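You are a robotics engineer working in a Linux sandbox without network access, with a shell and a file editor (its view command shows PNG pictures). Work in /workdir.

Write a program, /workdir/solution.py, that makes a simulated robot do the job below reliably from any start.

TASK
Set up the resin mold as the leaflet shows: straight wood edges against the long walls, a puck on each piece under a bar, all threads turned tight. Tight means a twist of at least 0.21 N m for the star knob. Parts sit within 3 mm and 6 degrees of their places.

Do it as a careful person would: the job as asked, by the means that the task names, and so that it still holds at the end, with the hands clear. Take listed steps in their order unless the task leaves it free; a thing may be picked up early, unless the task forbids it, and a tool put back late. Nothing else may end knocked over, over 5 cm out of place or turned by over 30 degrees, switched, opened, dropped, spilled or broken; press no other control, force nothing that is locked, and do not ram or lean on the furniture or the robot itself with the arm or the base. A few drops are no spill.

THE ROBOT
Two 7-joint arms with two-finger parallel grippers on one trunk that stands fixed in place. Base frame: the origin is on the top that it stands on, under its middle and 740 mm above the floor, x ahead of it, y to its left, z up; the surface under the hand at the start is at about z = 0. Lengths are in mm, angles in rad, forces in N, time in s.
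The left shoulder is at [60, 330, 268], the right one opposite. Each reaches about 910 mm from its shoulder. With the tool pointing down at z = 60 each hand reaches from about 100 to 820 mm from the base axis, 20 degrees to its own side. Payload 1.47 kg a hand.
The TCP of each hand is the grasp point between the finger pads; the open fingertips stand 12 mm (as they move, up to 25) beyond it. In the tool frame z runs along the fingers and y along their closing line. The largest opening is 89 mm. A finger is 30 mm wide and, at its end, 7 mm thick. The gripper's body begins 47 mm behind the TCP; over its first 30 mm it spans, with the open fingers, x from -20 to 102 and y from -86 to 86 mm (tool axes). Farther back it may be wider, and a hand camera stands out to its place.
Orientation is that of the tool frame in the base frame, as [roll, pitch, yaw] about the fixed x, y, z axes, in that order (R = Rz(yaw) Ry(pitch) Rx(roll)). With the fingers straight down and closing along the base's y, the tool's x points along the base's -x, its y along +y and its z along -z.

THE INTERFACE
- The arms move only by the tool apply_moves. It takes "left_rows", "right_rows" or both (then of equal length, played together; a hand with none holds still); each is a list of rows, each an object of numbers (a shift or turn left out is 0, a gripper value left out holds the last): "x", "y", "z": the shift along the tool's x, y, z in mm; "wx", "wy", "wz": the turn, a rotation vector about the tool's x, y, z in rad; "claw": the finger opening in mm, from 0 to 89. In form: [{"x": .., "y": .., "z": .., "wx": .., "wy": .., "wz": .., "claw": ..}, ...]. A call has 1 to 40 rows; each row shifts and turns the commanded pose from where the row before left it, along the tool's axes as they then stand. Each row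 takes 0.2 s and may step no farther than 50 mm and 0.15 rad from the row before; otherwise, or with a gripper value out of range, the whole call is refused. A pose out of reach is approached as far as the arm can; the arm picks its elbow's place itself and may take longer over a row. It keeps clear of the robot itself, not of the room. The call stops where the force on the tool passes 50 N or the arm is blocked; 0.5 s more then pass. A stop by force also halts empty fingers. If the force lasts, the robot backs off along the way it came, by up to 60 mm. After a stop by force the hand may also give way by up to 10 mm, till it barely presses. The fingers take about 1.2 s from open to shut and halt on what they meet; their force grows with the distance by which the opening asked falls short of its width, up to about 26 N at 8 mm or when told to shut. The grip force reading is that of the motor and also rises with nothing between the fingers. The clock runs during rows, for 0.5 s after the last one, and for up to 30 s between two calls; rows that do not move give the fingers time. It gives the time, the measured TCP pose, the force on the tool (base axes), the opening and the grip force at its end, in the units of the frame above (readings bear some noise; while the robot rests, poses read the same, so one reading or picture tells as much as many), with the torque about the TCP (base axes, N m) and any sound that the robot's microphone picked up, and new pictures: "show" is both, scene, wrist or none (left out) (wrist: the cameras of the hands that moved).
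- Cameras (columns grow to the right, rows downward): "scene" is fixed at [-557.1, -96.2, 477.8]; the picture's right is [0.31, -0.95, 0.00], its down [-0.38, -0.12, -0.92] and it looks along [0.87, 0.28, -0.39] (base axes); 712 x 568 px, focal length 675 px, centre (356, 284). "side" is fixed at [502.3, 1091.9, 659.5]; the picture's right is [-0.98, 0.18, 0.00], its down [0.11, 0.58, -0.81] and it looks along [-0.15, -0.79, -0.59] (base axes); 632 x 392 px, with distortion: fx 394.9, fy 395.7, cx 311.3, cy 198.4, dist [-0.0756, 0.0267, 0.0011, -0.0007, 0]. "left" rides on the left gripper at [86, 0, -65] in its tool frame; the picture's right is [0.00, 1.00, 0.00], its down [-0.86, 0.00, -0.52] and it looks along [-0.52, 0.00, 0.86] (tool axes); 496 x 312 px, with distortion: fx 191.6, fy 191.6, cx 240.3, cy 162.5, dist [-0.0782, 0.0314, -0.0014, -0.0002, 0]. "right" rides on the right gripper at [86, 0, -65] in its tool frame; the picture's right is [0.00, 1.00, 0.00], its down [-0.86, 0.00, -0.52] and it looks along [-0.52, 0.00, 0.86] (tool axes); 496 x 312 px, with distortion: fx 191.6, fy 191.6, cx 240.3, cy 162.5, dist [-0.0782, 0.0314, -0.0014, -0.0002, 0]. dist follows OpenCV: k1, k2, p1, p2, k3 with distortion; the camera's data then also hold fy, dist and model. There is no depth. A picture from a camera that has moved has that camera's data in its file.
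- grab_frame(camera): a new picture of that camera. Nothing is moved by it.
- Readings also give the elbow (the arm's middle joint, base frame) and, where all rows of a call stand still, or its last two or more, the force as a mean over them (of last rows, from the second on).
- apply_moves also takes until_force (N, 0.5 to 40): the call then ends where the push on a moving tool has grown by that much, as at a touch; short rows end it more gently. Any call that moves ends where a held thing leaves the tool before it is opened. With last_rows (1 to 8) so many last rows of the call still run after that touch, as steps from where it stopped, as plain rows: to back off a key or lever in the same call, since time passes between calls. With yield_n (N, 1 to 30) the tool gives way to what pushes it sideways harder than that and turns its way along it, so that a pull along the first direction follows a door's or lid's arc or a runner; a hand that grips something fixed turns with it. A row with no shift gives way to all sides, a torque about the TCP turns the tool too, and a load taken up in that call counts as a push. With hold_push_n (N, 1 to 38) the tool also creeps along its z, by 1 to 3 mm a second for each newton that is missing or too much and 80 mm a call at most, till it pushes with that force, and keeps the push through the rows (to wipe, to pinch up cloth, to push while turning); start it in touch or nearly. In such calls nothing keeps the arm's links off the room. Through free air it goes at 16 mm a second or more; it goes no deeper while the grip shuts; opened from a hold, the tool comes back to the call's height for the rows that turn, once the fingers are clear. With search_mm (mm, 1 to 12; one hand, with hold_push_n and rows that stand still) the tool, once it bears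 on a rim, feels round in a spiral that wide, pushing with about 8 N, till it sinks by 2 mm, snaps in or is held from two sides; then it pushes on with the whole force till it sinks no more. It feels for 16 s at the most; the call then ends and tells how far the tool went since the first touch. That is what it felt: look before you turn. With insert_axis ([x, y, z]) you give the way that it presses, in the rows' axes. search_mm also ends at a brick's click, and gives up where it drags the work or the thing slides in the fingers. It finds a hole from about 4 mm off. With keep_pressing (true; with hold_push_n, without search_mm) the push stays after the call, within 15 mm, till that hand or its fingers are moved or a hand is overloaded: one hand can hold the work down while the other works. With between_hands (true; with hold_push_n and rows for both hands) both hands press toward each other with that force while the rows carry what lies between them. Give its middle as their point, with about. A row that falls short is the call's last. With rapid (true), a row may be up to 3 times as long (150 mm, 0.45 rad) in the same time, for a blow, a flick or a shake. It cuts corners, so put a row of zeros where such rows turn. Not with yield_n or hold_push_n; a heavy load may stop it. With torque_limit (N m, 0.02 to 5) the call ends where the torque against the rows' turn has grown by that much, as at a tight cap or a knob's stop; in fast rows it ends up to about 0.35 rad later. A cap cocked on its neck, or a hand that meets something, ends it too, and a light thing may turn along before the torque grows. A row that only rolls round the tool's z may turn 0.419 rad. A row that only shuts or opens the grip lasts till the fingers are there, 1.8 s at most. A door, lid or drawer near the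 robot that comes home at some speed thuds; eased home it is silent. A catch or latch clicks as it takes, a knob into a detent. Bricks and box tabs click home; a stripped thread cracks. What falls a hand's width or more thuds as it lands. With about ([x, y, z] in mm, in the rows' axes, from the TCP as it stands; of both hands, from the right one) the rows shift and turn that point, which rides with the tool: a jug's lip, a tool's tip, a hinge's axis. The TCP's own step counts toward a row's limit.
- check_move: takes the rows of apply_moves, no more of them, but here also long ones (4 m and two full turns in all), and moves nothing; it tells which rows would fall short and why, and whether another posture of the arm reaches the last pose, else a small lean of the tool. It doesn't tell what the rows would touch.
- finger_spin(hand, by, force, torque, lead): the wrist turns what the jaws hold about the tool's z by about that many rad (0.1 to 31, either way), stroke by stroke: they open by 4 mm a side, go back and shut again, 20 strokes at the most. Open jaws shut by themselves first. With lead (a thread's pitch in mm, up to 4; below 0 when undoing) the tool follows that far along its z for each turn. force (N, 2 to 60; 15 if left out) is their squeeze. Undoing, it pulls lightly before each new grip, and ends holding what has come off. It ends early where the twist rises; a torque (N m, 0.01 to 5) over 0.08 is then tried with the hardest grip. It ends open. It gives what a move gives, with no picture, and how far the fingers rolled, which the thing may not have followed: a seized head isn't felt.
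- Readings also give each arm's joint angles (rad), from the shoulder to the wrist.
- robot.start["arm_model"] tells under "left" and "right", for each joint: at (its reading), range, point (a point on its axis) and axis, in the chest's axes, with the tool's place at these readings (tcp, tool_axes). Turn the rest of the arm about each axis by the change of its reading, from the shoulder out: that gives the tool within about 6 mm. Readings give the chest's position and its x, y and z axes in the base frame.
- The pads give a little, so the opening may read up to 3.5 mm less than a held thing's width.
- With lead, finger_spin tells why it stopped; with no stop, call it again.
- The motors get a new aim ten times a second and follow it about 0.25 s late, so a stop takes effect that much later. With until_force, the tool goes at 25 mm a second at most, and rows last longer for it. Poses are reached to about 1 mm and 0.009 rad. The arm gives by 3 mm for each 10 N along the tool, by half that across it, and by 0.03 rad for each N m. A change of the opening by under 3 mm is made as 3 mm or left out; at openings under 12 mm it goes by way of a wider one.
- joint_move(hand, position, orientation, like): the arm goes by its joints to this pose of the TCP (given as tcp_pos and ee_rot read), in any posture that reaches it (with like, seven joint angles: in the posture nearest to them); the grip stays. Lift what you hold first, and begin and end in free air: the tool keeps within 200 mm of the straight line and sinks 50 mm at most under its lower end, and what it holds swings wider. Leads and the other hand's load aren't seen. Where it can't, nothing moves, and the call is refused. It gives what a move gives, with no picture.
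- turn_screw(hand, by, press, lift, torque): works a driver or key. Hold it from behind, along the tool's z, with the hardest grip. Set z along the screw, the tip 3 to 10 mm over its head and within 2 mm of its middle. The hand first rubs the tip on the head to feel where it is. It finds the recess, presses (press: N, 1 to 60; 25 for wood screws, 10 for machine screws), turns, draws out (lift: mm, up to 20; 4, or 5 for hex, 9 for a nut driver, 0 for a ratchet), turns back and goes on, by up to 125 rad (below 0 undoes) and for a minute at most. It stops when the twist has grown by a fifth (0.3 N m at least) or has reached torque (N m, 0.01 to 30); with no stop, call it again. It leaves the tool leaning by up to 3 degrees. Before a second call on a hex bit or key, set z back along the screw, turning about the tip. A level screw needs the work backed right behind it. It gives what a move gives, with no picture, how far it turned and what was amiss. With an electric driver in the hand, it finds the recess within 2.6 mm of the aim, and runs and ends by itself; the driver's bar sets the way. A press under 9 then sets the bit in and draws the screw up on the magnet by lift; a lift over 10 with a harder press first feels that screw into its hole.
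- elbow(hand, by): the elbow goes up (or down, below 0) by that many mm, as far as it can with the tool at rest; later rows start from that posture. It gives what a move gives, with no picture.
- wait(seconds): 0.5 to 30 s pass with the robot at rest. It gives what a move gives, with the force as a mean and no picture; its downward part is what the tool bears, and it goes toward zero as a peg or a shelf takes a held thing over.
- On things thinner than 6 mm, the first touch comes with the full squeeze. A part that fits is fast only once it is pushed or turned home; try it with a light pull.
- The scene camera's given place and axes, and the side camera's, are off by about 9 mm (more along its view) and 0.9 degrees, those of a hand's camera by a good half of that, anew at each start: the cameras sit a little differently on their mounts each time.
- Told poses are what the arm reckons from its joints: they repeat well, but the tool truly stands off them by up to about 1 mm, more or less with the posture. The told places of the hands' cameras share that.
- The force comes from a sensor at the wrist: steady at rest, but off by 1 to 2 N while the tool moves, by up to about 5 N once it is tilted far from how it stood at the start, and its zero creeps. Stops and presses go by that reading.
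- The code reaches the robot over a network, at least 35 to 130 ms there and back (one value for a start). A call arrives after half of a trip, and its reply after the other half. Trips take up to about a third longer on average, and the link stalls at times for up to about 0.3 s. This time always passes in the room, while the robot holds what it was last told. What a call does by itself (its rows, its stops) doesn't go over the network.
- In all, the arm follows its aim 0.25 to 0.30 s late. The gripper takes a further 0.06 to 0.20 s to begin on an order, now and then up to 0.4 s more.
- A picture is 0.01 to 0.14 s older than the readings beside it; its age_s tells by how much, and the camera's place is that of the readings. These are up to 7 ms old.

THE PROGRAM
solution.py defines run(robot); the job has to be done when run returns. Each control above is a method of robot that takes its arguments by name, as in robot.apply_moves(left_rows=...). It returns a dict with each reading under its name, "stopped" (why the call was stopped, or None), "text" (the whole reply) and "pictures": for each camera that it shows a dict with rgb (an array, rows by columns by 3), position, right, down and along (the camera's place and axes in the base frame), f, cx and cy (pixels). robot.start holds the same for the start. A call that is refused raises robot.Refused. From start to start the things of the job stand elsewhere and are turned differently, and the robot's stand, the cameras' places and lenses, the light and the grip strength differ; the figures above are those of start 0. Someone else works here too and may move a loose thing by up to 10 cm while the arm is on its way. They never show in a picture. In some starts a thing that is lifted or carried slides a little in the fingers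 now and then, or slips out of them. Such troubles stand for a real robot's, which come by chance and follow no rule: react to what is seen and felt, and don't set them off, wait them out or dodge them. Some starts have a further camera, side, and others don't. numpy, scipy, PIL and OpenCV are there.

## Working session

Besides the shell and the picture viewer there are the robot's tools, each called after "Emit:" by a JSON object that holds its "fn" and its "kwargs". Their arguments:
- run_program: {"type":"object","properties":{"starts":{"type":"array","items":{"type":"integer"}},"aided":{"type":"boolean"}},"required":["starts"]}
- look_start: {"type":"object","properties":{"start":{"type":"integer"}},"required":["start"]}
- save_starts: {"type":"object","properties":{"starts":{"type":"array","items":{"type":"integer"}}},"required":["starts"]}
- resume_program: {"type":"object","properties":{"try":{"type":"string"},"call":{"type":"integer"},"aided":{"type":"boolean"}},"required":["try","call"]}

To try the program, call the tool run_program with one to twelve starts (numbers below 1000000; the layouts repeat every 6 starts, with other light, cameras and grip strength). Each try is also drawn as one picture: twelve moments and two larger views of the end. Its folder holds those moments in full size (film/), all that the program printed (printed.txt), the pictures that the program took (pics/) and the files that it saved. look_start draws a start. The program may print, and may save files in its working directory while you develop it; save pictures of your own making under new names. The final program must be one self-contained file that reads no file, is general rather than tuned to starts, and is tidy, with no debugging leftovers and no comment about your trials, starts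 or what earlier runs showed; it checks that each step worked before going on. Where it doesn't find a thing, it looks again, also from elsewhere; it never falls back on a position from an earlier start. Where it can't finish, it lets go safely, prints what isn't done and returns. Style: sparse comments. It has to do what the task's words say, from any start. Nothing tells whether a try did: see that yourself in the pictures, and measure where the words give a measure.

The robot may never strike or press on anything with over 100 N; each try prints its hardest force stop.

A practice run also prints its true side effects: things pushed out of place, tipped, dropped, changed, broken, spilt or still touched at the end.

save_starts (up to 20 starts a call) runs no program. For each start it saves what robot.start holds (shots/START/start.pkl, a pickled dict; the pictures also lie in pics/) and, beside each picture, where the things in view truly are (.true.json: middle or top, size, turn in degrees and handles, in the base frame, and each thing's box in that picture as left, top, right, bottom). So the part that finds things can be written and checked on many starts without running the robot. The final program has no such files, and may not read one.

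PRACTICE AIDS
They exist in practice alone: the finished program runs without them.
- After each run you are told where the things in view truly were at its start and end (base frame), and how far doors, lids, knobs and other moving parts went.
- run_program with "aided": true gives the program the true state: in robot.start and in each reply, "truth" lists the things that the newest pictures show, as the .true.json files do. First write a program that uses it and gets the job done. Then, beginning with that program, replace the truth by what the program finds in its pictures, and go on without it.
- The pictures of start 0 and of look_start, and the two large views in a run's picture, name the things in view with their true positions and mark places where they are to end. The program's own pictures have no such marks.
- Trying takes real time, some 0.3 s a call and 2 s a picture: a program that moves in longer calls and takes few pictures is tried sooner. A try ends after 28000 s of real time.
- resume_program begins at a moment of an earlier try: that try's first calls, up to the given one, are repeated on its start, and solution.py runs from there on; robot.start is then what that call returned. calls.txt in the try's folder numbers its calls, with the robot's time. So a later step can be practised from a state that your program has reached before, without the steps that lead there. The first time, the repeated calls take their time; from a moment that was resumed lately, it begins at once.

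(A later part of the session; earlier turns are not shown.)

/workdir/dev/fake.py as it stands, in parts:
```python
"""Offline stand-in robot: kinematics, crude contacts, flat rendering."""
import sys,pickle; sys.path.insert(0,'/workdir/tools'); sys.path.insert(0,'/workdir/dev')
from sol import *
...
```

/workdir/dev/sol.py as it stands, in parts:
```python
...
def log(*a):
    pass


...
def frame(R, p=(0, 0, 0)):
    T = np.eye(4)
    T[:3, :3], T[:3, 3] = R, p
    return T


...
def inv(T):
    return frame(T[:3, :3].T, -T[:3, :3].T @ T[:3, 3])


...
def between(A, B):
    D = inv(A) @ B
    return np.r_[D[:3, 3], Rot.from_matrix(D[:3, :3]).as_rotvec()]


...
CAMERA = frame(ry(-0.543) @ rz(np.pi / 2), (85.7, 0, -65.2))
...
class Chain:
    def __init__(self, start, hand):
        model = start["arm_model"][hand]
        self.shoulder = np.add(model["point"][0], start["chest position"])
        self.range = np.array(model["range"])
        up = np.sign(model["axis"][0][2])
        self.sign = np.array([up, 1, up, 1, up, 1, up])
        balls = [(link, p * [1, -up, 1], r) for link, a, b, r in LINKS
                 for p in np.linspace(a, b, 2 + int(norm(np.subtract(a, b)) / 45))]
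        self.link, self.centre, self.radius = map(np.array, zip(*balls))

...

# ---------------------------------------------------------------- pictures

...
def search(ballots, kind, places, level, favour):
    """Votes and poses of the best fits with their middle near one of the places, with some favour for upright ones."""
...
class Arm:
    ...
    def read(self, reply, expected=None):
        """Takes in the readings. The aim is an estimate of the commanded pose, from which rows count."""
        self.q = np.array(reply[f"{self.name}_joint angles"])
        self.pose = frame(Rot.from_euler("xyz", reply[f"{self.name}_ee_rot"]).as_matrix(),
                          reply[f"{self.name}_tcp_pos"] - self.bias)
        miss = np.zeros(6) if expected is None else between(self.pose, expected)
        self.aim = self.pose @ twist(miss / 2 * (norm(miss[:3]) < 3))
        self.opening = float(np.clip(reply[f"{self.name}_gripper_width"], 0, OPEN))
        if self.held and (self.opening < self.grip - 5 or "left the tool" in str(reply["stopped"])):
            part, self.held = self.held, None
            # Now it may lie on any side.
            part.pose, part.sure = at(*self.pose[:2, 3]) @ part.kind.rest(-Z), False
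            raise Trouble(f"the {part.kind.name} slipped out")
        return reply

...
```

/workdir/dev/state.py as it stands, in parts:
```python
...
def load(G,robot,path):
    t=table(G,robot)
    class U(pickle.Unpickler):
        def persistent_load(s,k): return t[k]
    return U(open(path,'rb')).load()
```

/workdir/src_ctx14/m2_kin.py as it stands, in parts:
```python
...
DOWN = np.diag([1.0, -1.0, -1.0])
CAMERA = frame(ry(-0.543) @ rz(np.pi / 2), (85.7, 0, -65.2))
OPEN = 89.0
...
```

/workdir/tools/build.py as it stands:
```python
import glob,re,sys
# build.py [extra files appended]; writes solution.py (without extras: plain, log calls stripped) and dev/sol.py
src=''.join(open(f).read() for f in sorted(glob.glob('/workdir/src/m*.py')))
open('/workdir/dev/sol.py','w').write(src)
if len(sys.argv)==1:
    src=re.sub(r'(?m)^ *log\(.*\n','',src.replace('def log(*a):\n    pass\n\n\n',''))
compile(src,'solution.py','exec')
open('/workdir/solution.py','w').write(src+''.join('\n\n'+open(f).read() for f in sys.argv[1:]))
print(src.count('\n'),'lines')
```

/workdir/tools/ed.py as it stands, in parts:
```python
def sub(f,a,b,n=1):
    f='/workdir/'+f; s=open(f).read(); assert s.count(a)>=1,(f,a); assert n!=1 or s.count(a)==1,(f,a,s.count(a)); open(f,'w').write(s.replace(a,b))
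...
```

Emit:
{"fn": "run_program", "kwargs": {"starts": [107,108,109,111]}}

```text
start 107: the program ran to its end; ended at 618 s after 326 calls; force stops 0; side effects: none; picture: runs/046_start107/film.png
truly, at the start (base frame, mm): mold base middle [380.0, 162.0, 40.0], turned -133.0 degrees; long wall middle [518.0, 485.0, 20.0], turned -118.0 degrees; long wall middle [581.0, 412.0, 20.0], turned -137.0 degrees; cross wall middle [567.0, 301.0, 20.0], turned -37.0 degrees; cross wall middle [579.0, 166.0, 20.0], turned -57.0 degrees; cross wall middle [694.0, 309.0, 20.0], turned -62.0 degrees; walnut piece middle [81.0, 147.0, 12.0], turned -117.0 degrees; red puck middle [161.0, -155.0, 8.0], turned -140.0 degrees; walnut piece middle [146.0, 39.0, 12.0], turned -147.0 degrees; red puck middle [96.0, -212.0, 8.0], turned -113.0 degrees; maple piece middle [224.0, 13.0, 12.0], turned -142.0 degrees; red puck middle [263.0, -261.0, 8.0], turned -102.0 degrees; maple piece middle [77.0, -117.0, 12.0], turned -120.0 degrees; red puck middle [206.0, -283.0, 8.0], turned -113.0 degrees; clamp bar middle [242.0, -68.0, 5.0], turned -37.0 degrees; clamp bar middle [346.0, -83.0, 5.0], turned -50.0 degrees
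truly, at the end (base frame, mm): mold base middle [380.0, 162.0, 40.0], turned -133.0 degrees; long wall middle [430.0, 115.0, 35.0], turned 47.0 degrees; long wall middle [330.0, 208.0, 35.0], turned -133.0 degrees; cross wall middle [380.0, 162.0, 35.0], turned -133.0 degrees; cross wall middle [457.0, 244.0, 35.0], turned -133.0 degrees; cross wall middle [303.0, 80.0, 35.0], turned -133.0 degrees; walnut piece middle [314.0, 145.0, 27.0], turned -133.0 degrees; red puck middle [161.0, -155.0, 8.0], turned -140.0 degrees; walnut piece middle [391.0, 228.0, 27.0], turned -133.0 degrees; red puck middle [96.0, -212.0, 8.0], turned -113.0 degrees; maple piece middle [368.0, 95.0, 27.0], turned 47.0 degrees; red puck middle [263.0, -261.0, 8.0], turned -102.0 degrees; maple piece middle [445.0, 176.0, 27.0], turned 47.0 degrees; red puck middle [206.0, -283.0, 8.0], turned -113.0 degrees; clamp bar middle [242.0, -68.0, 5.0], turned -37.0 degrees; clamp bar middle [346.0, -83.0, 5.0], turned -50.0 degrees
Trying again: the walnut piece slipped out
calls 326 time 618

start 108: the program ran to its end; ended at 862 s after 388 calls; force stops 0; side effects: none; picture: runs/046_start108/film.png
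truly, at the start (base frame, mm): mold base middle [388.0, 201.0, 40.0], turned -129.0 degrees; long wall middle [524.0, 534.0, 20.0], turned -112.0 degrees; long wall middle [573.0, 452.0, 20.0], turned -135.0 degrees; cross wall middle [576.0, 360.0, 20.0], turned -60.0 degrees; cross wall middle [615.0, 318.0, 20.0], turned -57.0 degrees; cross wall middle [772.0, 396.0, 20.0], turned -14.0 degrees; walnut piece middle [139.0, 281.0, 12.0], turned -133.0 degrees; red puck middle [289.0, -127.0, 8.0], turned -123.0 degrees; walnut piece middle [80.0, 147.0, 12.0], turned -121.0 degrees; red puck middle [46.0, -141.0, 8.0], turned -111.0 degrees; maple piece middle [186.0, 60.0, 12.0], turned -142.0 degrees; red puck middle [228.0, -180.0, 8.0], turned -121.0 degrees; maple piece middle [89.0, -43.0, 12.0], turned -138.0 degrees; red puck middle [306.0, -202.0, 8.0], turned -142.0 degrees; clamp bar middle [237.0, -8.0, 5.0], turned -51.0 degrees; clamp bar middle [273.0, -42.0, 5.0], turned -45.0 degrees
truly, at the end (base frame, mm): mold base middle [389.0, 202.0, 40.0], turned -129.0 degrees; long wall middle [442.0, 160.0, 35.0], turned 52.0 degrees; long wall middle [336.0, 244.0, 35.0], turned -129.0 degrees; cross wall middle [459.0, 290.0, 35.0], turned -129.0 degrees; cross wall middle [389.0, 202.0, 35.0], turned -128.0 degrees; cross wall middle [318.0, 114.0, 35.0], turned -129.0 degrees; walnut piece middle [394.0, 268.0, 27.0], turned -129.0 degrees; red puck middle [289.0, -127.0, 8.0], turned -123.0 degrees; walnut piece middle [324.0, 181.0, 27.0], turned -129.0 degrees; red puck middle [46.0, -141.0, 8.0], turned -111.0 degrees; maple piece middle [382.0, 134.0, 27.0], turned 51.0 degrees; red puck middle [228.0, -180.0, 8.0], turned -121.0 degrees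; maple piece middle [452.0, 223.0, 27.0], turned 52.0 degrees; red puck middle [306.0, -202.0, 8.0], turned -142.0 degrees; clamp bar middle [237.0, -8.0, 5.0], turned -51.0 degrees; clamp bar middle [273.0, -42.0, 5.0], turned -45.0 degrees
calls 388 time 862

start 109: the program ran to its end; ended at 669 s after 316 calls; force stops 0; side effects: none; picture: runs/046_start109/film.png
truly, at the start (base frame, mm): mold base middle [384.0, 144.0, 40.0], turned -139.0 degrees; long wall middle [470.0, 461.0, 20.0], turned -103.0 degrees; long wall middle [576.0, 396.0, 20.0], turned -131.0 degrees; cross wall middle [567.0, 288.0, 20.0], turned -31.0 degrees; cross wall middle [611.0, 233.0, 20.0], turned -38.0 degrees; cross wall middle [765.0, 349.0, 20.0], turned -21.0 degrees; walnut piece middle [92.0, 153.0, 12.0], turned -150.0 degrees; red puck middle [253.0, -223.0, 8.0], turned -141.0 degrees; walnut piece middle [143.0, 53.0, 12.0], turned -167.0 degrees; red puck middle [114.0, -189.0, 8.0], turned -150.0 degrees; maple piece middle [200.0, -10.0, 12.0], turned -134.0 degrees; red puck middle [328.0, -230.0, 8.0], turned -121.0 degrees; maple piece middle [69.0, -112.0, 12.0], turned -131.0 degrees; red puck middle [136.0, -280.0, 8.0], turned -151.0 degrees; clamp bar middle [227.0, -69.0, 5.0], turned -45.0 degrees; clamp bar middle [262.0, -118.0, 5.0], turned -47.0 degrees
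truly, at the end (base frame, mm): mold base middle [384.0, 144.0, 40.0], turned -139.0 degrees; long wall middle [338.0, 195.0, 35.0], turned -139.0 degrees; long wall middle [429.0, 93.0, 35.0], turned 42.0 degrees; cross wall middle [384.0, 144.0, 35.0], turned 41.0 degrees; cross wall middle [468.0, 218.0, 35.0], turned -138.0 degrees; cross wall middle [299.0, 69.0, 35.0], turned 42.0 degrees; walnut piece middle [317.0, 135.0, 27.0], turned -139.0 degrees; red puck middle [253.0, -223.0, 8.0], turned -141.0 degrees; walnut piece middle [401.0, 209.0, 27.0], turned -138.0 degrees; red puck middle [114.0, -189.0, 8.0], turned -150.0 degrees; maple piece middle [366.0, 78.0, 27.0], turned 42.0 degrees; red puck middle [328.0, -230.0, 8.0], turned -121.0 degrees; maple piece middle [450.0, 153.0, 27.0], turned 42.0 degrees; red puck middle [136.0, -280.0, 8.0], turned -151.0 degrees; clamp bar middle [227.0, -69.0, 5.0], turned -45.0 degrees; clamp bar middle [262.0, -118.0, 5.0], turned -47.0 degrees
calls 316 time 669

start 111: the program ran to its end; ended at 593 s after 294 calls; force stops 0; side effects: none; picture: runs/046_start111/film.png
truly, at the start (base frame, mm): mold base middle [440.0, -156.0, 40.0], turned -40.0 degrees; long wall middle [119.0, -5.0, 20.0], turned -50.0 degrees; long wall middle [159.0, 48.0, 20.0], turned -49.0 degrees; cross wall middle [271.0, 5.0, 20.0], turned 45.0 degrees; cross wall middle [267.0, 59.0, 20.0], turned 42.0 degrees; cross wall middle [159.0, 116.0, 20.0], turned 50.0 degrees; walnut piece middle [432.0, -466.0, 12.0], turned -46.0 degrees; red puck middle [804.0, -346.0, 8.0], turned -61.0 degrees; walnut piece middle [616.0, -542.0, 12.0], turned -7.0 degrees; red puck middle [785.0, -500.0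, 8.0], turned -17.0 degrees; maple piece middle [563.0, -375.0, 12.0], turned -45.0 degrees; red puck middle [730.0, -431.0, 8.0], turned -10.0 degrees; maple piece middle [664.0, -462.0, 12.0], turned -49.0 degrees; red puck middle [868.0, -420.0, 8.0], turned -33.0 degrees; clamp bar middle [647.0, -344.0, 5.0], turned 35.0 degrees; clamp bar middle [691.0, -285.0, 5.0], turned 48.0 degrees
truly, at the end (base frame, mm): mold base middle [440.0, -156.0, 40.0], turned -40.0 degrees; long wall middle [396.0, -208.0, 35.0], turned -40.0 degrees; long wall middle [485.0, -104.0, 35.0], turned 140.0 degrees; cross wall middle [527.0, -228.0, 35.0], turned -40.0 degrees; cross wall middle [440.0, -155.0, 35.0], turned -40.0 degrees; cross wall middle [355.0, -83.0, 35.0], turned 140.0 degrees; walnut piece middle [374.0, -148.0, 27.0], turned -40.0 degrees; red puck middle [804.0, -346.0, 8.0], turned -61.0 degrees; walnut piece middle [459.0, -222.0, 27.0], turned -40.0 degrees; red puck middle [785.0, -500.0, 8.0], turned -17.0 degrees; maple piece middle [508.0, -165.0, 27.0], turned 140.0 degrees; red puck middle [730.0, -431.0, 8.0], turned -10.0 degrees; maple piece middle [422.0, -91.0, 27.0], turned 140.0 degrees; red puck middle [868.0, -420.0, 8.0], turned -33.0 degrees; clamp bar middle [647.0, -344.0, 5.0], turned 35.0 degrees; clamp bar middle [691.0, -285.0, 5.0], turned 48.0 degrees
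calls 294 time 593
```

```bash
cd /workdir && for s in 107 109 108 111; do echo == $s; grep -E " (dip|bias|trouble|misfit|pinch) " runs/046_start$s/log.txt | cut -c1-200; done
```

```text
== 107
c64 p26 before lowering: told [0.4 0.2 0.0|-1 -2 -4] aim [0.2 -0.1 -0.2|0 -0 -2] bias [0.64 -0.1 0.02]
c85 p32 before lowering: told [-0.7 -0.2 -0.0|-1 6 -2] aim [-0.6 -0.2 -0.1|0 6 -0] bias [0.37 -0.49 -0.02]
c106 p38 before lowering: told [1.1 0.2 -0.0|-5 -3 -1] aim [0.6 -0.2 -0.3|-3 -2 -0] bias [0.35 -0 0.02]
c112 p40 before lowering: told [0.2 0.5 -0.0|2 3 -2] aim [0.2 0.3 -0.1|3 3 -1] bias [0.36 0.22 0.04]
c118 p42 before lowering: told [1.0 0.4 -0.0|-5 -3 1] aim [0.5 0.2 -0.1|-3 -2 1] bias [0.37 0.3 0.05]
c139 p48 before lowering: told [0.4 0.3 -0.0|6 -3 -6] aim [0.3 0.1 0.1|6 -1 -5] bias [0.25 0.18 0.11]
c160 p54 before lowering: told [-0.1 0.1 0.0|1 -7 -2] aim [-0.2 0.2 0.3|2 -5 -1] bias [0.37 0.18 0.17]
c174 p57 trouble the walnut piece slipped out
c203 p67 dip [0.01] [-0.5 -0.0 0.3|-0 9 -0] 67 [-0.3 -0.0 0.1|0 5 0] 64 [-0.7 0.0 0.6|0 14 -1] 66
c204 p68 before lowering: told [0.2 0.3 -0.0|0 -1 -1] aim [0.0 0.5 -0.1|-0 1 0] bias [0.36 -0.36 -0.1]
c215 p70 pinch 0.73
c239 p76 dip [0] [-0.4 0.1 0.5|-0 2 -1] 63 [-0.3 0.1 0.4|-0 -1 -0] 62 [-0.4 0.2 0.6|0 6 -1] 59
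c240 p77 before lowering: told [-0.4 -0.0 -0.0|-1 -1 -4] aim [-0.4 -0.1 -0.1|-1 1 -2] bias [-0.81 -0.62 0.4]
c252 p79 pinch 0.33
c274 p85 dip [0] [-0.4 0.0 0.4|0 3 1] 72 [-0.2 -0.0 0.2|0 -1 1] 71 [0.3 0.2 0.8|0 26 -2] 65
c275 p86 before lowering: told [1.0 -0.2 0.0|-2 -1 3] aim [0.4 -0.3 0.2|-1 -1 3] bias [-0.33 -0.19 0.53]
c287 p88 pinch 0.00
c311 p94 dip [0.01] [-0.4 -0.0 0.5|0 5 1] 73 [-0.9 -0.2 -0.4|-0 -33 1] 57 [0.2 0.0 0.8|0 22 1] 66
c312 p95 before lowering: told [0.7 -0.3 -0.0|-4 -3 -0] aim [0.2 -0.2 -0.1|-4 -4 0] bias [0.72 0.12 0.13]
c323 p97 pinch 0.00
== 109
c67 p24 before lowering: told [-0.4 -0.1 0.0|3 5 4] aim [-0.3 0.1 0.0|3 3 3] bias [0.63 0.83 0.1]
c89 p30 before lowering: told [0.1 -0.4 0.0|3 -6 4] aim [0.0 -0.3 0.1|3 -4 2] bias [0.53 0.72 0.25]
c110 p36 before lowering: told [1.0 -0.2 -0.0|-6 2 -5] aim [0.5 0.1 0.2|-4 2 -4] bias [0.28 0.96 0.15]
c116 p38 before lowering: told [1.0 -0.6 -0.0|-3 1 5] aim [0.7 -0.4 -0.1|-1 1 3] bias [0.17 0.87 0.09]
c122 p40 before lowering: told [0.4 -0.6 -0.0|3 -2 -4] aim [0.4 -0.3 -0.1|3 -1 -3] bias [0.1 0.86 0.08]
c128 p42 before lowering: told [0.7 -0.5 -0.0|-6 0 -3] aim [0.4 -0.3 0.1|-4 1 -2] bias [0.13 0.86 0.05]
c149 p48 before lowering: told [0.4 0.2 -0.0|2 2 4] aim [0.2 -0.2 -0.0|3 2 2] bias [-0.09 0.59 0.17]
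c171 p54 before lowering: told [0.7 -0.3 -0.0|-1 -6 -5] aim [0.2 -0.2 -0.2|0 -4 -4] bias [0.06 0.8 0.2]
c194 p60 dip [0.01] [-0.2 0.0 0.2|0 3 1] 67 [-0.0 -0.0 0.0|0 -1 1] 63 [-0.5 0.1 0.5|0 9 -0] 70
c195 p61 before lowering: told [0.2 -0.0 -0.0|0 -1 -3] aim [0.2 0.1 0.2|-0 0 -4] bias [0.01 0.3 0.04]
c206 p63 pinch 0.63
c229 p69 dip [0.01] [0.9 -0.0 0.7|-0 -27 0] 43 [1.3 -0.1 0.5|-0 -36 1] 44 [-0.6 0.1 0.7|0 12 -0] 59
c230 p70 before lowering: told [0.3 -0.2 -0.0|-1 -2 -2] aim [-0.0 -0.2 0.0|-1 -1 -2] bias [-0.33 -0.93 0.37]
c241 p72 pinch 0.33
c263 p78 dip [0.01] [-0.4 0.0 0.4|0 6 1] 77 [-0.2 -0.0 0.2|0 2 2] 71 [0.3 0.1 1.0|0 34 -0] 58
c264 p79 before lowering: told [0.5 0.2 0.0|-0 -0 -3] aim [0.1 0.1 -0.0|-0 -0 -2] bias [0.3 -0.38 0.45]
c276 p81 pinch 0.00
c298 p87 dip [-0.06] [0.6 -0.1 -0.4|-2 -63 1] 48 [0.4 -0.2 -0.5|-2 -57 1] 49 [0.8 -0.1 -0.3|-2 -68 2] 47
c301 p88 dip [-0.01] [0.1 0.0 -0.1|-1 -7 2] 46 [-0.1 -0.1 -0.2|-0 -1 1] 44 [0.2 0.0 0.0|-1 -11 2] 44
c302 p89 before lowering: told [1.0 -0.2 0.2|4 -2 3] aim [0.4 -0.3 0.1|4 -1 2] bias [-0.18 -0.9 0.33]
c313 p91 pinch 0.30
== 108
c64 p24 before lowering: told [1.2 0.1 -0.0|1 2 -4] aim [0.5 0.2 0.1|0 1 -2] bias [0.37 0.17 -0]
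c70 p26 before lowering: told [1.1 -0.1 -0.0|1 3 -4] aim [0.6 0.1 -0.1|1 1 -3] bias [0.31 0.05 0.14]
c76 p28 before lowering: told [0.7 0.3 -0.0|1 3 4] aim [0.5 0.2 -0.1|1 1 4] bias [0.23 -0.06 0.11]
c98 p34 before lowering: told [0.1 -0.2 -0.0|-2 3 -2] aim [-0.1 -0.2 -0.0|-1 2 -1] bias [0.08 -0.17 0.32]
c104 p36 before lowering: told [-0.2 -0.1 -0.0|-2 2 -3] aim [0.1 0.2 -0.1|-1 -0 -2] bias [0.1 -0.21 0.25]
c125 p42 before lowering: told [-0.1 0.6 -0.0|2 -1 -5] aim [-0.3 0.4 0.5|-0 -0 -4] bias [-0.02 0.33 0.18]
c146 p48 before lowering: told [0.1 0.2 -0.0|1 1 -0] aim [0.0 -0.1 0.1|-1 0 1] bias [0.01 0.36 0.21]
c168 p54 before lowering: told [0.6 0.4 0.2|6 -7 3] aim [-0.0 0.0 0.1|4 -5 2] bias [0.05 0.24 0.15]
c184 p57 bias 2.00 [17 -0.27 34.64] -1.00
c193 p60 dip [0] [-0.0 0.1 0.0|-0 1 1] 68 [0.1 0.0 -0.1|0 -1 1] 68 [-0.2 0.1 0.2|-0 5 0] 68
c194 p61 before lowering: told [0.4 0.2 -0.0|1 5 3] aim [0.2 0.2 -0.3|2 3 3] bias [-0.57 -1.08 0.67]
c206 p63 pinch 0.63
c250 p72 before lowering: told [0.8 -0.1 0.8|2 1 2] aim [0.1 0.1 0.6|1 0 0] bias [0.14 0.41 -0.14]
c268 p75 bias -2.00 [18.08 -0.27 37.7] -0.97
c277 p78 dip [0.09] [-1.2 -0.1 0.7|-0 82 1] 63 [-1.1 -0.2 0.7|-0 77 1] 60 [-1.4 -0.0 1.0|-0 91 -0] 69
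c280 p79 dip [0] [-0.2 0.0 0.0|-0 3 -0] 39 [0.3 -0.2 -0.4|0 -15 1] 39 [-0.6 0.1 0.4|-0 15 -1] 38
c281 p80 before lowering: told [0.4 0.2 0.1|1 -7 -0] aim [0.2 0.0 -0.0|1 -7 -1] bias [-0.53 -1.1 0.44]
c293 p82 pinch 0.63
c307 p85 bias -2.60 [18.11 -0.9 37.82] -0.97
c315 p88 dip [0.06] [-2.6 -0.2 0.5|1 62 2] 77 [-2.3 -0.2 -0.0|0 49 1] 63 [-2.7 -0.2 0.8|1 68 2] 77
c318 p89 dip [0.01] [-0.2 -0.0 0.1|0 5 1] 77 [-0.0 -0.0 -0.3|0 -3 1] 72 [-0.3 -0.0 0.3|0 11 1] 78
c319 p90 before lowering: told [0.8 0.2 0.2|3 -3 -3] aim [0.3 0.1 0.1|3 -1 -2] bias [0.67 0.48 -0.19]
c330 p92 pinch -0.10
c350 p97 before lowering: told [-1.1 -0.4 0.4|4 6 0] aim [-0.7 -0.7 0.2|3 4 1] bias [-0.55 -0.92 0.83]
c365 p100 bias 1.60 [17 -1.03 34.78] -1.00
c373 p103 dip [0] [-0.1 -0.0 0.1|-0 -1 1] 86 [-1.4 -0.3 -0.7|-0 -43 3] 59 [-0.2 -0.0 0.3|-0 1 1] 88
c374 p104 before lowering: told [0.7 -0.2 0.0|1 -3 5] aim [0.5 -0.2 -0.1|1 -0 5] bias [0.64 0.46 -0.05]
c385 p106 pinch -0.10
== 111
c68 p24 before lowering: told [0.4 0.1 -0.0|2 0 1] aim [-0.0 0.2 -0.2|-0 2 0] bias [0.53 -0.2 0.37]
c89 p30 before lowering: told [0.4 -0.2 -0.0|-1 -8 -3] aim [0.2 0.0 -0.0|0 -6 -3] bias [0.17 0.05 0.51]
c110 p36 before lowering: told [0.9 -0.5 0.0|-0 0 -1] aim [0.2 -0.2 0.2|-0 1 -2] bias [0.09 -0.15 0.38]
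c131 p42 before lowering: told [0.3 0.2 0.0|0 -7 -3] aim [-0.0 -0.0 0.1|1 -4 -2] bias [0.25 -0.49 0.42]
c152 p48 before lowering: told [0.1 0.4 -0.0|1 0 1] aim [-0.2 0.3 0.1|1 1 -1] bias [0.42 -0.45 0.4]
c166 p51 bias 2.00 [17 -0.27 34.64] -1.00
c174 p54 dip [0.01] [-0.4 -0.0 0.2|0 7 1] 70 [-0.3 -0.1 0.1|0 4 1] 70 [-0.5 -0.0 0.4|0 10 0] 70
c175 p55 before lowering: told [0.5 -0.1 -0.0|9 -3 1] aim [0.3 -0.2 -0.1|7 -1 -0] bias [0.84 -0.49 0.42]
c186 p57 pinch 0.73
c199 p60 bias -2.00 [17 -0.27 34.64] -1.00
c207 p63 dip [0.06] [-1.3 -0.2 1.5|0 62 3] 69 [-1.2 -0.3 1.4|0 59 3] 70 [-1.4 -0.2 1.6|-0 65 2] 70
c210 p64 dip [0.01] [-0.3 0.0 0.3|-0 5 1] 67 [-0.2 0.0 0.2|-0 2 1] 65 [-0.5 0.1 0.4|0 9 0] 69
c211 p65 before lowering: told [0.2 0.8 -0.0|-1 -5 -2] aim [0.1 0.6 -0.1|-2 -3 -3] bias [0.89 -0.24 0.52]
c222 p67 pinch 0.73
c235 p70 bias -2.60 [17 -1.03 34.78] -1.00
c243 p73 dip [0.08] [-1.4 -0.2 0.9|0 76 3] 67 [-0.9 -0.2 1.3|0 54 3] 55 [-1.7 -0.2 1.1|0 82 3] 65
c246 p74 dip [0] [-0.3 0.0 0.3|-0 3 2] 66 [-0.1 0.0 0.2|-0 -0 2] 64 [-0.5 0.1 0.4|-0 8 1] 59
c247 p75 before lowering: told [0.3 -0.0 -0.0|-1 -1 0] aim [-0.1 -0.0 -0.2|1 -2 -0] bias [0.21 0.12 0.48]
c258 p77 pinch 0.00
c271 p80 bias 1.60 [17 -1.03 34.78] -1.00
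c279 p83 dip [0] [-0.2 0.0 0.2|0 4 1] 71 [-0.1 -0.0 0.1|0 2 1] 67 [-0.4 0.1 0.4|0 8 1] 71
c280 p84 before lowering: told [0.6 -0.6 -0.0|-1 0 8] aim [0.2 -0.5 -0.1|1 0 6] bias [0.14 0.03 0.46]
c291 p86 pinch 0.40
```

```bash
cd /workdir/dev && python - <<'EOF'
from sol import *
import pickle,re,glob
np.set_printoptions(precision=2,suppress=True,linewidth=200)
D={'left':[],'right':[]}
for n in range(52):
    s=pickle.load(open(f'/workdir/shots/{n}/start.pkl','rb'))
    for h in D:
        p=s['pictures'][h]; C=frame(Rot.from_matrix(np.c_[p['right'],p['down'],p['along']]).as_matrix(),p['position'])
        T=frame(Rot.from_euler('xyz',s[h+'_ee_rot']).as_matrix(),s[h+'_tcp_pos'])
        D[h].append(between(T,C@inv(CAMERA))*[1,1,1,1e3,1e3,1e3])
for h in D: print(h,np.mean(D[h],0),np.std(D[h],0))
A=[]
for f in glob.glob('/workdir/runs/0[34]*/log.txt'):
    for l in open(f):
        m=re.search(r'before lowering: told \[(.*?)\] aim \[(.*?)\]',l)
        if m: A.append([float(x) for g in m.groups() for x in g.replace('|',' ').split()])
A=np.array(A); print(len(A),A.mean(0),A.std(0))
EOF
```

```text
left [ 0.6   0.01  0.21  0.03 -0.23  0.29] [0.47 0.49 0.45 0.94 0.89 1.06]
right [ 0.73 -0.    0.66 -0.02 -0.14  0.24] [0.96 0.51 0.55 0.99 1.05 1.11]
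97 [ 0.42  0.    0.02  0.31 -0.3  -0.95  0.15 -0.02  0.02  0.27 -0.08 -0.59] [0.43 0.37 0.11 2.95 3.65 3.52 0.27 0.28 0.2  2.23 2.76 2.54]
```

```bash
cd /workdir && python - <<'EOF'
import sys; sys.path.insert(0,'/workdir/tools')
from ed import *
sub('src/m2_kin.py','(85.7, 0, -65.2)','(86.3, 0, -65.0)')
EOF
python tools/build.py && awk 'length>120' solution.py; grep -n "log(" solution.py | head; cp solution.py final_v6.py; diff final_v5.py final_v6.py; rm -rf src_ctx15; cp -r src src_ctx15
```

```text
2167 lines
395:        self.colours = colour_masks(np.log(smooth / arm.green))
253c253
< CAMERA = frame(ry(-0.543) @ rz(np.pi / 2), (85.7, 0, -65.2))
---
> CAMERA = frame(ry(-0.543) @ rz(np.pi / 2), (86.3, 0, -65.0))
1329a1330
>             cost += 1.5 * (kind in WOOD and not flip)  # the camera sees the longer end from straighter above
1920a1922
>                 T = self.dip(arm, T, entry) if kind in WOOD else T
1932a1935,1955
>     def dip(self, arm, T, entry):
>         """Dips held wood between the cross walls, and shifts it away from an end that catches and tips up.
> 
>         Returns the tool pose to go down to.
>         """
>         kind, goal = arm.held.kind, T @ arm.in_hand
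>         for _ in range(3):
>             arm.move(raised(T, entry - 5), size=1.5, until_force=5)
>             view = arm.look()
>             pads, expected = view.tool @ at(z=reach_of_tips(arm.opening) - 6), view.tool @ arm.in_hand
>             fits = [fit_pose([view], kind, pads @ frame(ry(tip)) @ inv(pads) @ expected,
>                              [0.7, 0.3, 0.7, 0, 0.04, 0.004], (6, 3, 2), "all", pads) for tip in (0, -0.1, 0.1)]
>             seen = max(fits, key=lambda f: f[1])[0]
>             pitch = between(expected, seen)[4]
>             if abs(pitch) < 0.03:
>                 break
>             arm.in_hand, goal = inv(view.tool) @ seen, goal @ at(1.2 * np.sign(pitch))
>             T = goal @ inv(arm.in_hand)
>             arm.move(raised(arm.aim, 12), raised(T, entry + 4), size=(5, 2), until_force=6)
>         return T
> 
1952c1975,1977
<         error = max(aside, high[2] + abs(high[4]) * kind.half[0] / 2 - 1.5) - 0.4 * part.misfits
---
>         # Wood looks raised where a cross wall hides its end.
>         proud = high[2] + abs(high[4]) * kind.half[0] / 2 - (4 if kind in WOOD else 1.5)
>         error = max(aside, proud) - 0.4 * part.misfits
```

```bash
cd /workdir; cmp solution.py final_v6.py && echo same; wc -l solution.py; ls; ls runs | tail -8
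```

```text
same
2167 solution.py
dev
final_v1.py
final_v2.py
final_v3.py
final_v4.py
final_v5.py
final_v6.py
pics
runs
shots
solution.py
src
src_ctx10
src_ctx11
src_ctx12
src_ctx13
src_ctx14
src_ctx15
src_ctx5
src_ctx8
start0
tools
view
045_start109
045_start110
045_start111
045_start112
046_start107
046_start108
046_start109
046_start111
```

```bash
cd /workdir; cat tools/chk2.py; echo ------; cat tools/chk3.py; echo -----; tail -8 dev/ends.txt
```

```text
"""like chk.py, but the base pose is refined (within its rounding) from walls and bars; prints offsets per slot and their statistics"""
import sys,re,numpy as np
np.set_printoptions(precision=1,suppress=True,linewidth=200)
S={'L':[(0,68),(0,-68)],'C':[(x,0) for x in(0,-112,112)],'W':[(x,-37.5) for x in(-56,56)],'M':[(x,37.5) for x in(-56,56)],'P':[(x,y) for x in(-56,56) for y in(-40,40)],'B':[(x,0) for x in(-56,56)]}
A={}
for l in sys.stdin:
    t=l.split()
    if not t: continue
    b0=np.array(list(map(float,t[1:4]))); items=[]
    for k,body in re.findall(r'([LCWMPB])([-\d\s.]+)',' '.join(t[4:])):
        v=list(map(float,body.split())); n=2 if k=='P' else 3
        items+=[(k,*v[i:i+2]) for i in range(0,len(v),n)]
    def offs(b):
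        c,s=np.cos(np.radians(b[2])),np.sin(np.radians(b[2])); o={}
        for k,x,y in items:
            u,v=c*(x-b[0])+s*(y-b[1]),-s*(x-b[0])+c*(y-b[1]); sl=min(S[k],key=lambda q:np.hypot(q[0]-u,q[1]-v)); o[k,sl]=np.array([u-sl[0],v-sl[1]])
        return o
    b0=min((b0,b0+[0,0,180]),key=lambda b:sum(np.hypot(*o) for o in offs(b).values()))
    G=[b0+[x,y,a] for x in(-.4,-.2,0,.2,.4) for y in(-.4,-.2,0,.2,.4) for a in np.arange(-.5,.51,.1)]
    b=min(G,key=lambda b:sum(o@o for (k,_),o in offs(b).items() if k in 'LCB')+2*((b-b0)[:2]**2).sum()); o=offs(b)
    print(t[0],len(o),' '.join(f'{k} {max(np.hypot(*x) for (kk,_),x in o.items() if kk==k):.1f}' for k in S),'|',*[o[k] for k in sorted(o) if k[0] in 'PM'])
    for k,x in o.items(): A.setdefault(k,[]).append(x)
for k in sorted(A): print(k,np.mean(A[k],0),np.std(A[k],0))
------
"""like chk.py, but the base pose is refined (within its rounding) from walls and bars; prints offsets per slot and their statistics"""
import sys,re,numpy as np
np.set_printoptions(precision=1,suppress=True,linewidth=200)
S={'L':[(0,68),(0,-68)],'C':[(x,0) for x in(0,-112,112)],'W':[(x,-37.5) for x in(-56,56)],'M':[(x,37.5) for x in(-56,56)],'P':[(x,y) for x in(-56,56) for y in(-40,40)],'B':[(x,0) for x in(-56,56)]}
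A={};G2=[]
for l in sys.stdin:
    t=l.split()
    if not t: continue
    b0=np.array(list(map(float,t[1:4]))); items=[]
    for k,body in re.findall(r'([LCWMPB])([-\d\s.]+)',' '.join(t[4:])):
        v=list(map(float,body.split())); n=2 if k=='P' else 3
        items+=[(k,*v[i:i+2]) for i in range(0,len(v),n)]
    def offs(b):
        c,s=np.cos(np.radians(b[2])),np.sin(np.radians(b[2])); o={}
        for k,x,y in items:
            u,v=c*(x-b[0])+s*(y-b[1]),-s*(x-b[0])+c*(y-b[1]); sl=min(S[k],key=lambda q:np.hypot(q[0]-u,q[1]-v)); o[k,sl]=np.array([u-sl[0],v-sl[1]])
        return o
    b0=min((b0,b0+[0,0,180]),key=lambda b:sum(np.hypot(*o) for o in offs(b).values()))
    G=[b0+[x,y,a] for x in(-.4,-.2,0,.2,.4) for y in(-.4,-.2,0,.2,.4) for a in np.arange(-.5,.51,.1)]
    b=min(G,key=lambda b:sum(o@o for (k,_),o in offs(b).items() if k in 'LCB')+2*((b-b0)[:2]**2).sum()); o=offs(b)
    print(t[0],'W',*['%.1f'%(o[k][1]-o['L',(0,-68)][1]) for k in sorted(o) if k[0]=='W'],'M',*['%.1f'%(o['L',(0,68)][1]-o[k][1]) for k in sorted(o) if k[0]=='M'])
    for k,x in o.items(): A.setdefault(k,[]).append(x)
for k in sorted(A): print(k,np.mean(A[k],0),np.std(A[k],0))
-----
105 439 -154 -41.4 L 485 -103 139 394 -205 -42 C 524 -228 -42 355 -80 -42 440 -154 -42 W 373 -145 -42 457 -220 -42 M 507 -164 139 423 -90 139 P 423 -86 456 -222 508 -160 371 -148 B 396 -118 139 481 -191 139
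106 374 196 -133.6 L 324 243 -134 422 149 47 C 451 277 -134 374 196 -133 296 115 -134 W 308 181 -134 384 262 -134 M 438 211 47 361 129 47 P 441 210 384 265 307 183 363 129 B 412 237 47 336 156 -134
107 379 161 -132 L 430 116 48 329 208 -132 C 379 161 -132 455 244 -132 304 79 48 W 313 145 -132 390 228 -132 M 369 95 48 444 177 48 P 370 93 312 147 447 176 387 229 B 418 202 48 341 120 48
108 388 203 -128.6 L 442 160 52 335 244 -129 C 458 290 -128 389 202 -128 318 114 -128 W 394 269 -129 324 180 -129 M 383 135 52 452 223 52 P 392 271 455 221 386 133 323 183 B 353 160 51 423 246 51
109 382 144 -139 L 338 196 -139 427 94 41 C 383 145 41 467 219 -139 297 72 41 W 315 136 -139 401 209 -139 M 364 80 41 448 153 41 P 314 139 367 78 399 211 451 151 B 425 182 41 340 108 41
110 371 217 -137 L 324 267 -137 417 167 43 C 453 293 43 370 217 43 288 141 -137 W 303 206 -137 385 282 -137 M 437 228 43 354 151 43 P 384 285 357 149 302 209 439 225 B 411 256 43 329 179 43
111 440 -157 -40.4 L 396 -209 -41 484 -106 140 C 525 -231 -40 440 -157 -40 355 -84 140 W 374 -149 -41 459 -223 -41 M 422 -93 140 508 -166 140 P 508 -163 456 -225 423 -90 372 -150 B 398 -120 140 483 -193 139
112 374 197 -134 L 326 243 -134 424 150 46 C 453 278 -134 375 196 -134 298 115 -134 W 309 181 -134 387 262 -134 M 363 130 46 440 211 46 P 442 210 307 185 385 264 366 128 B 414 237 46 336 155 -134
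```

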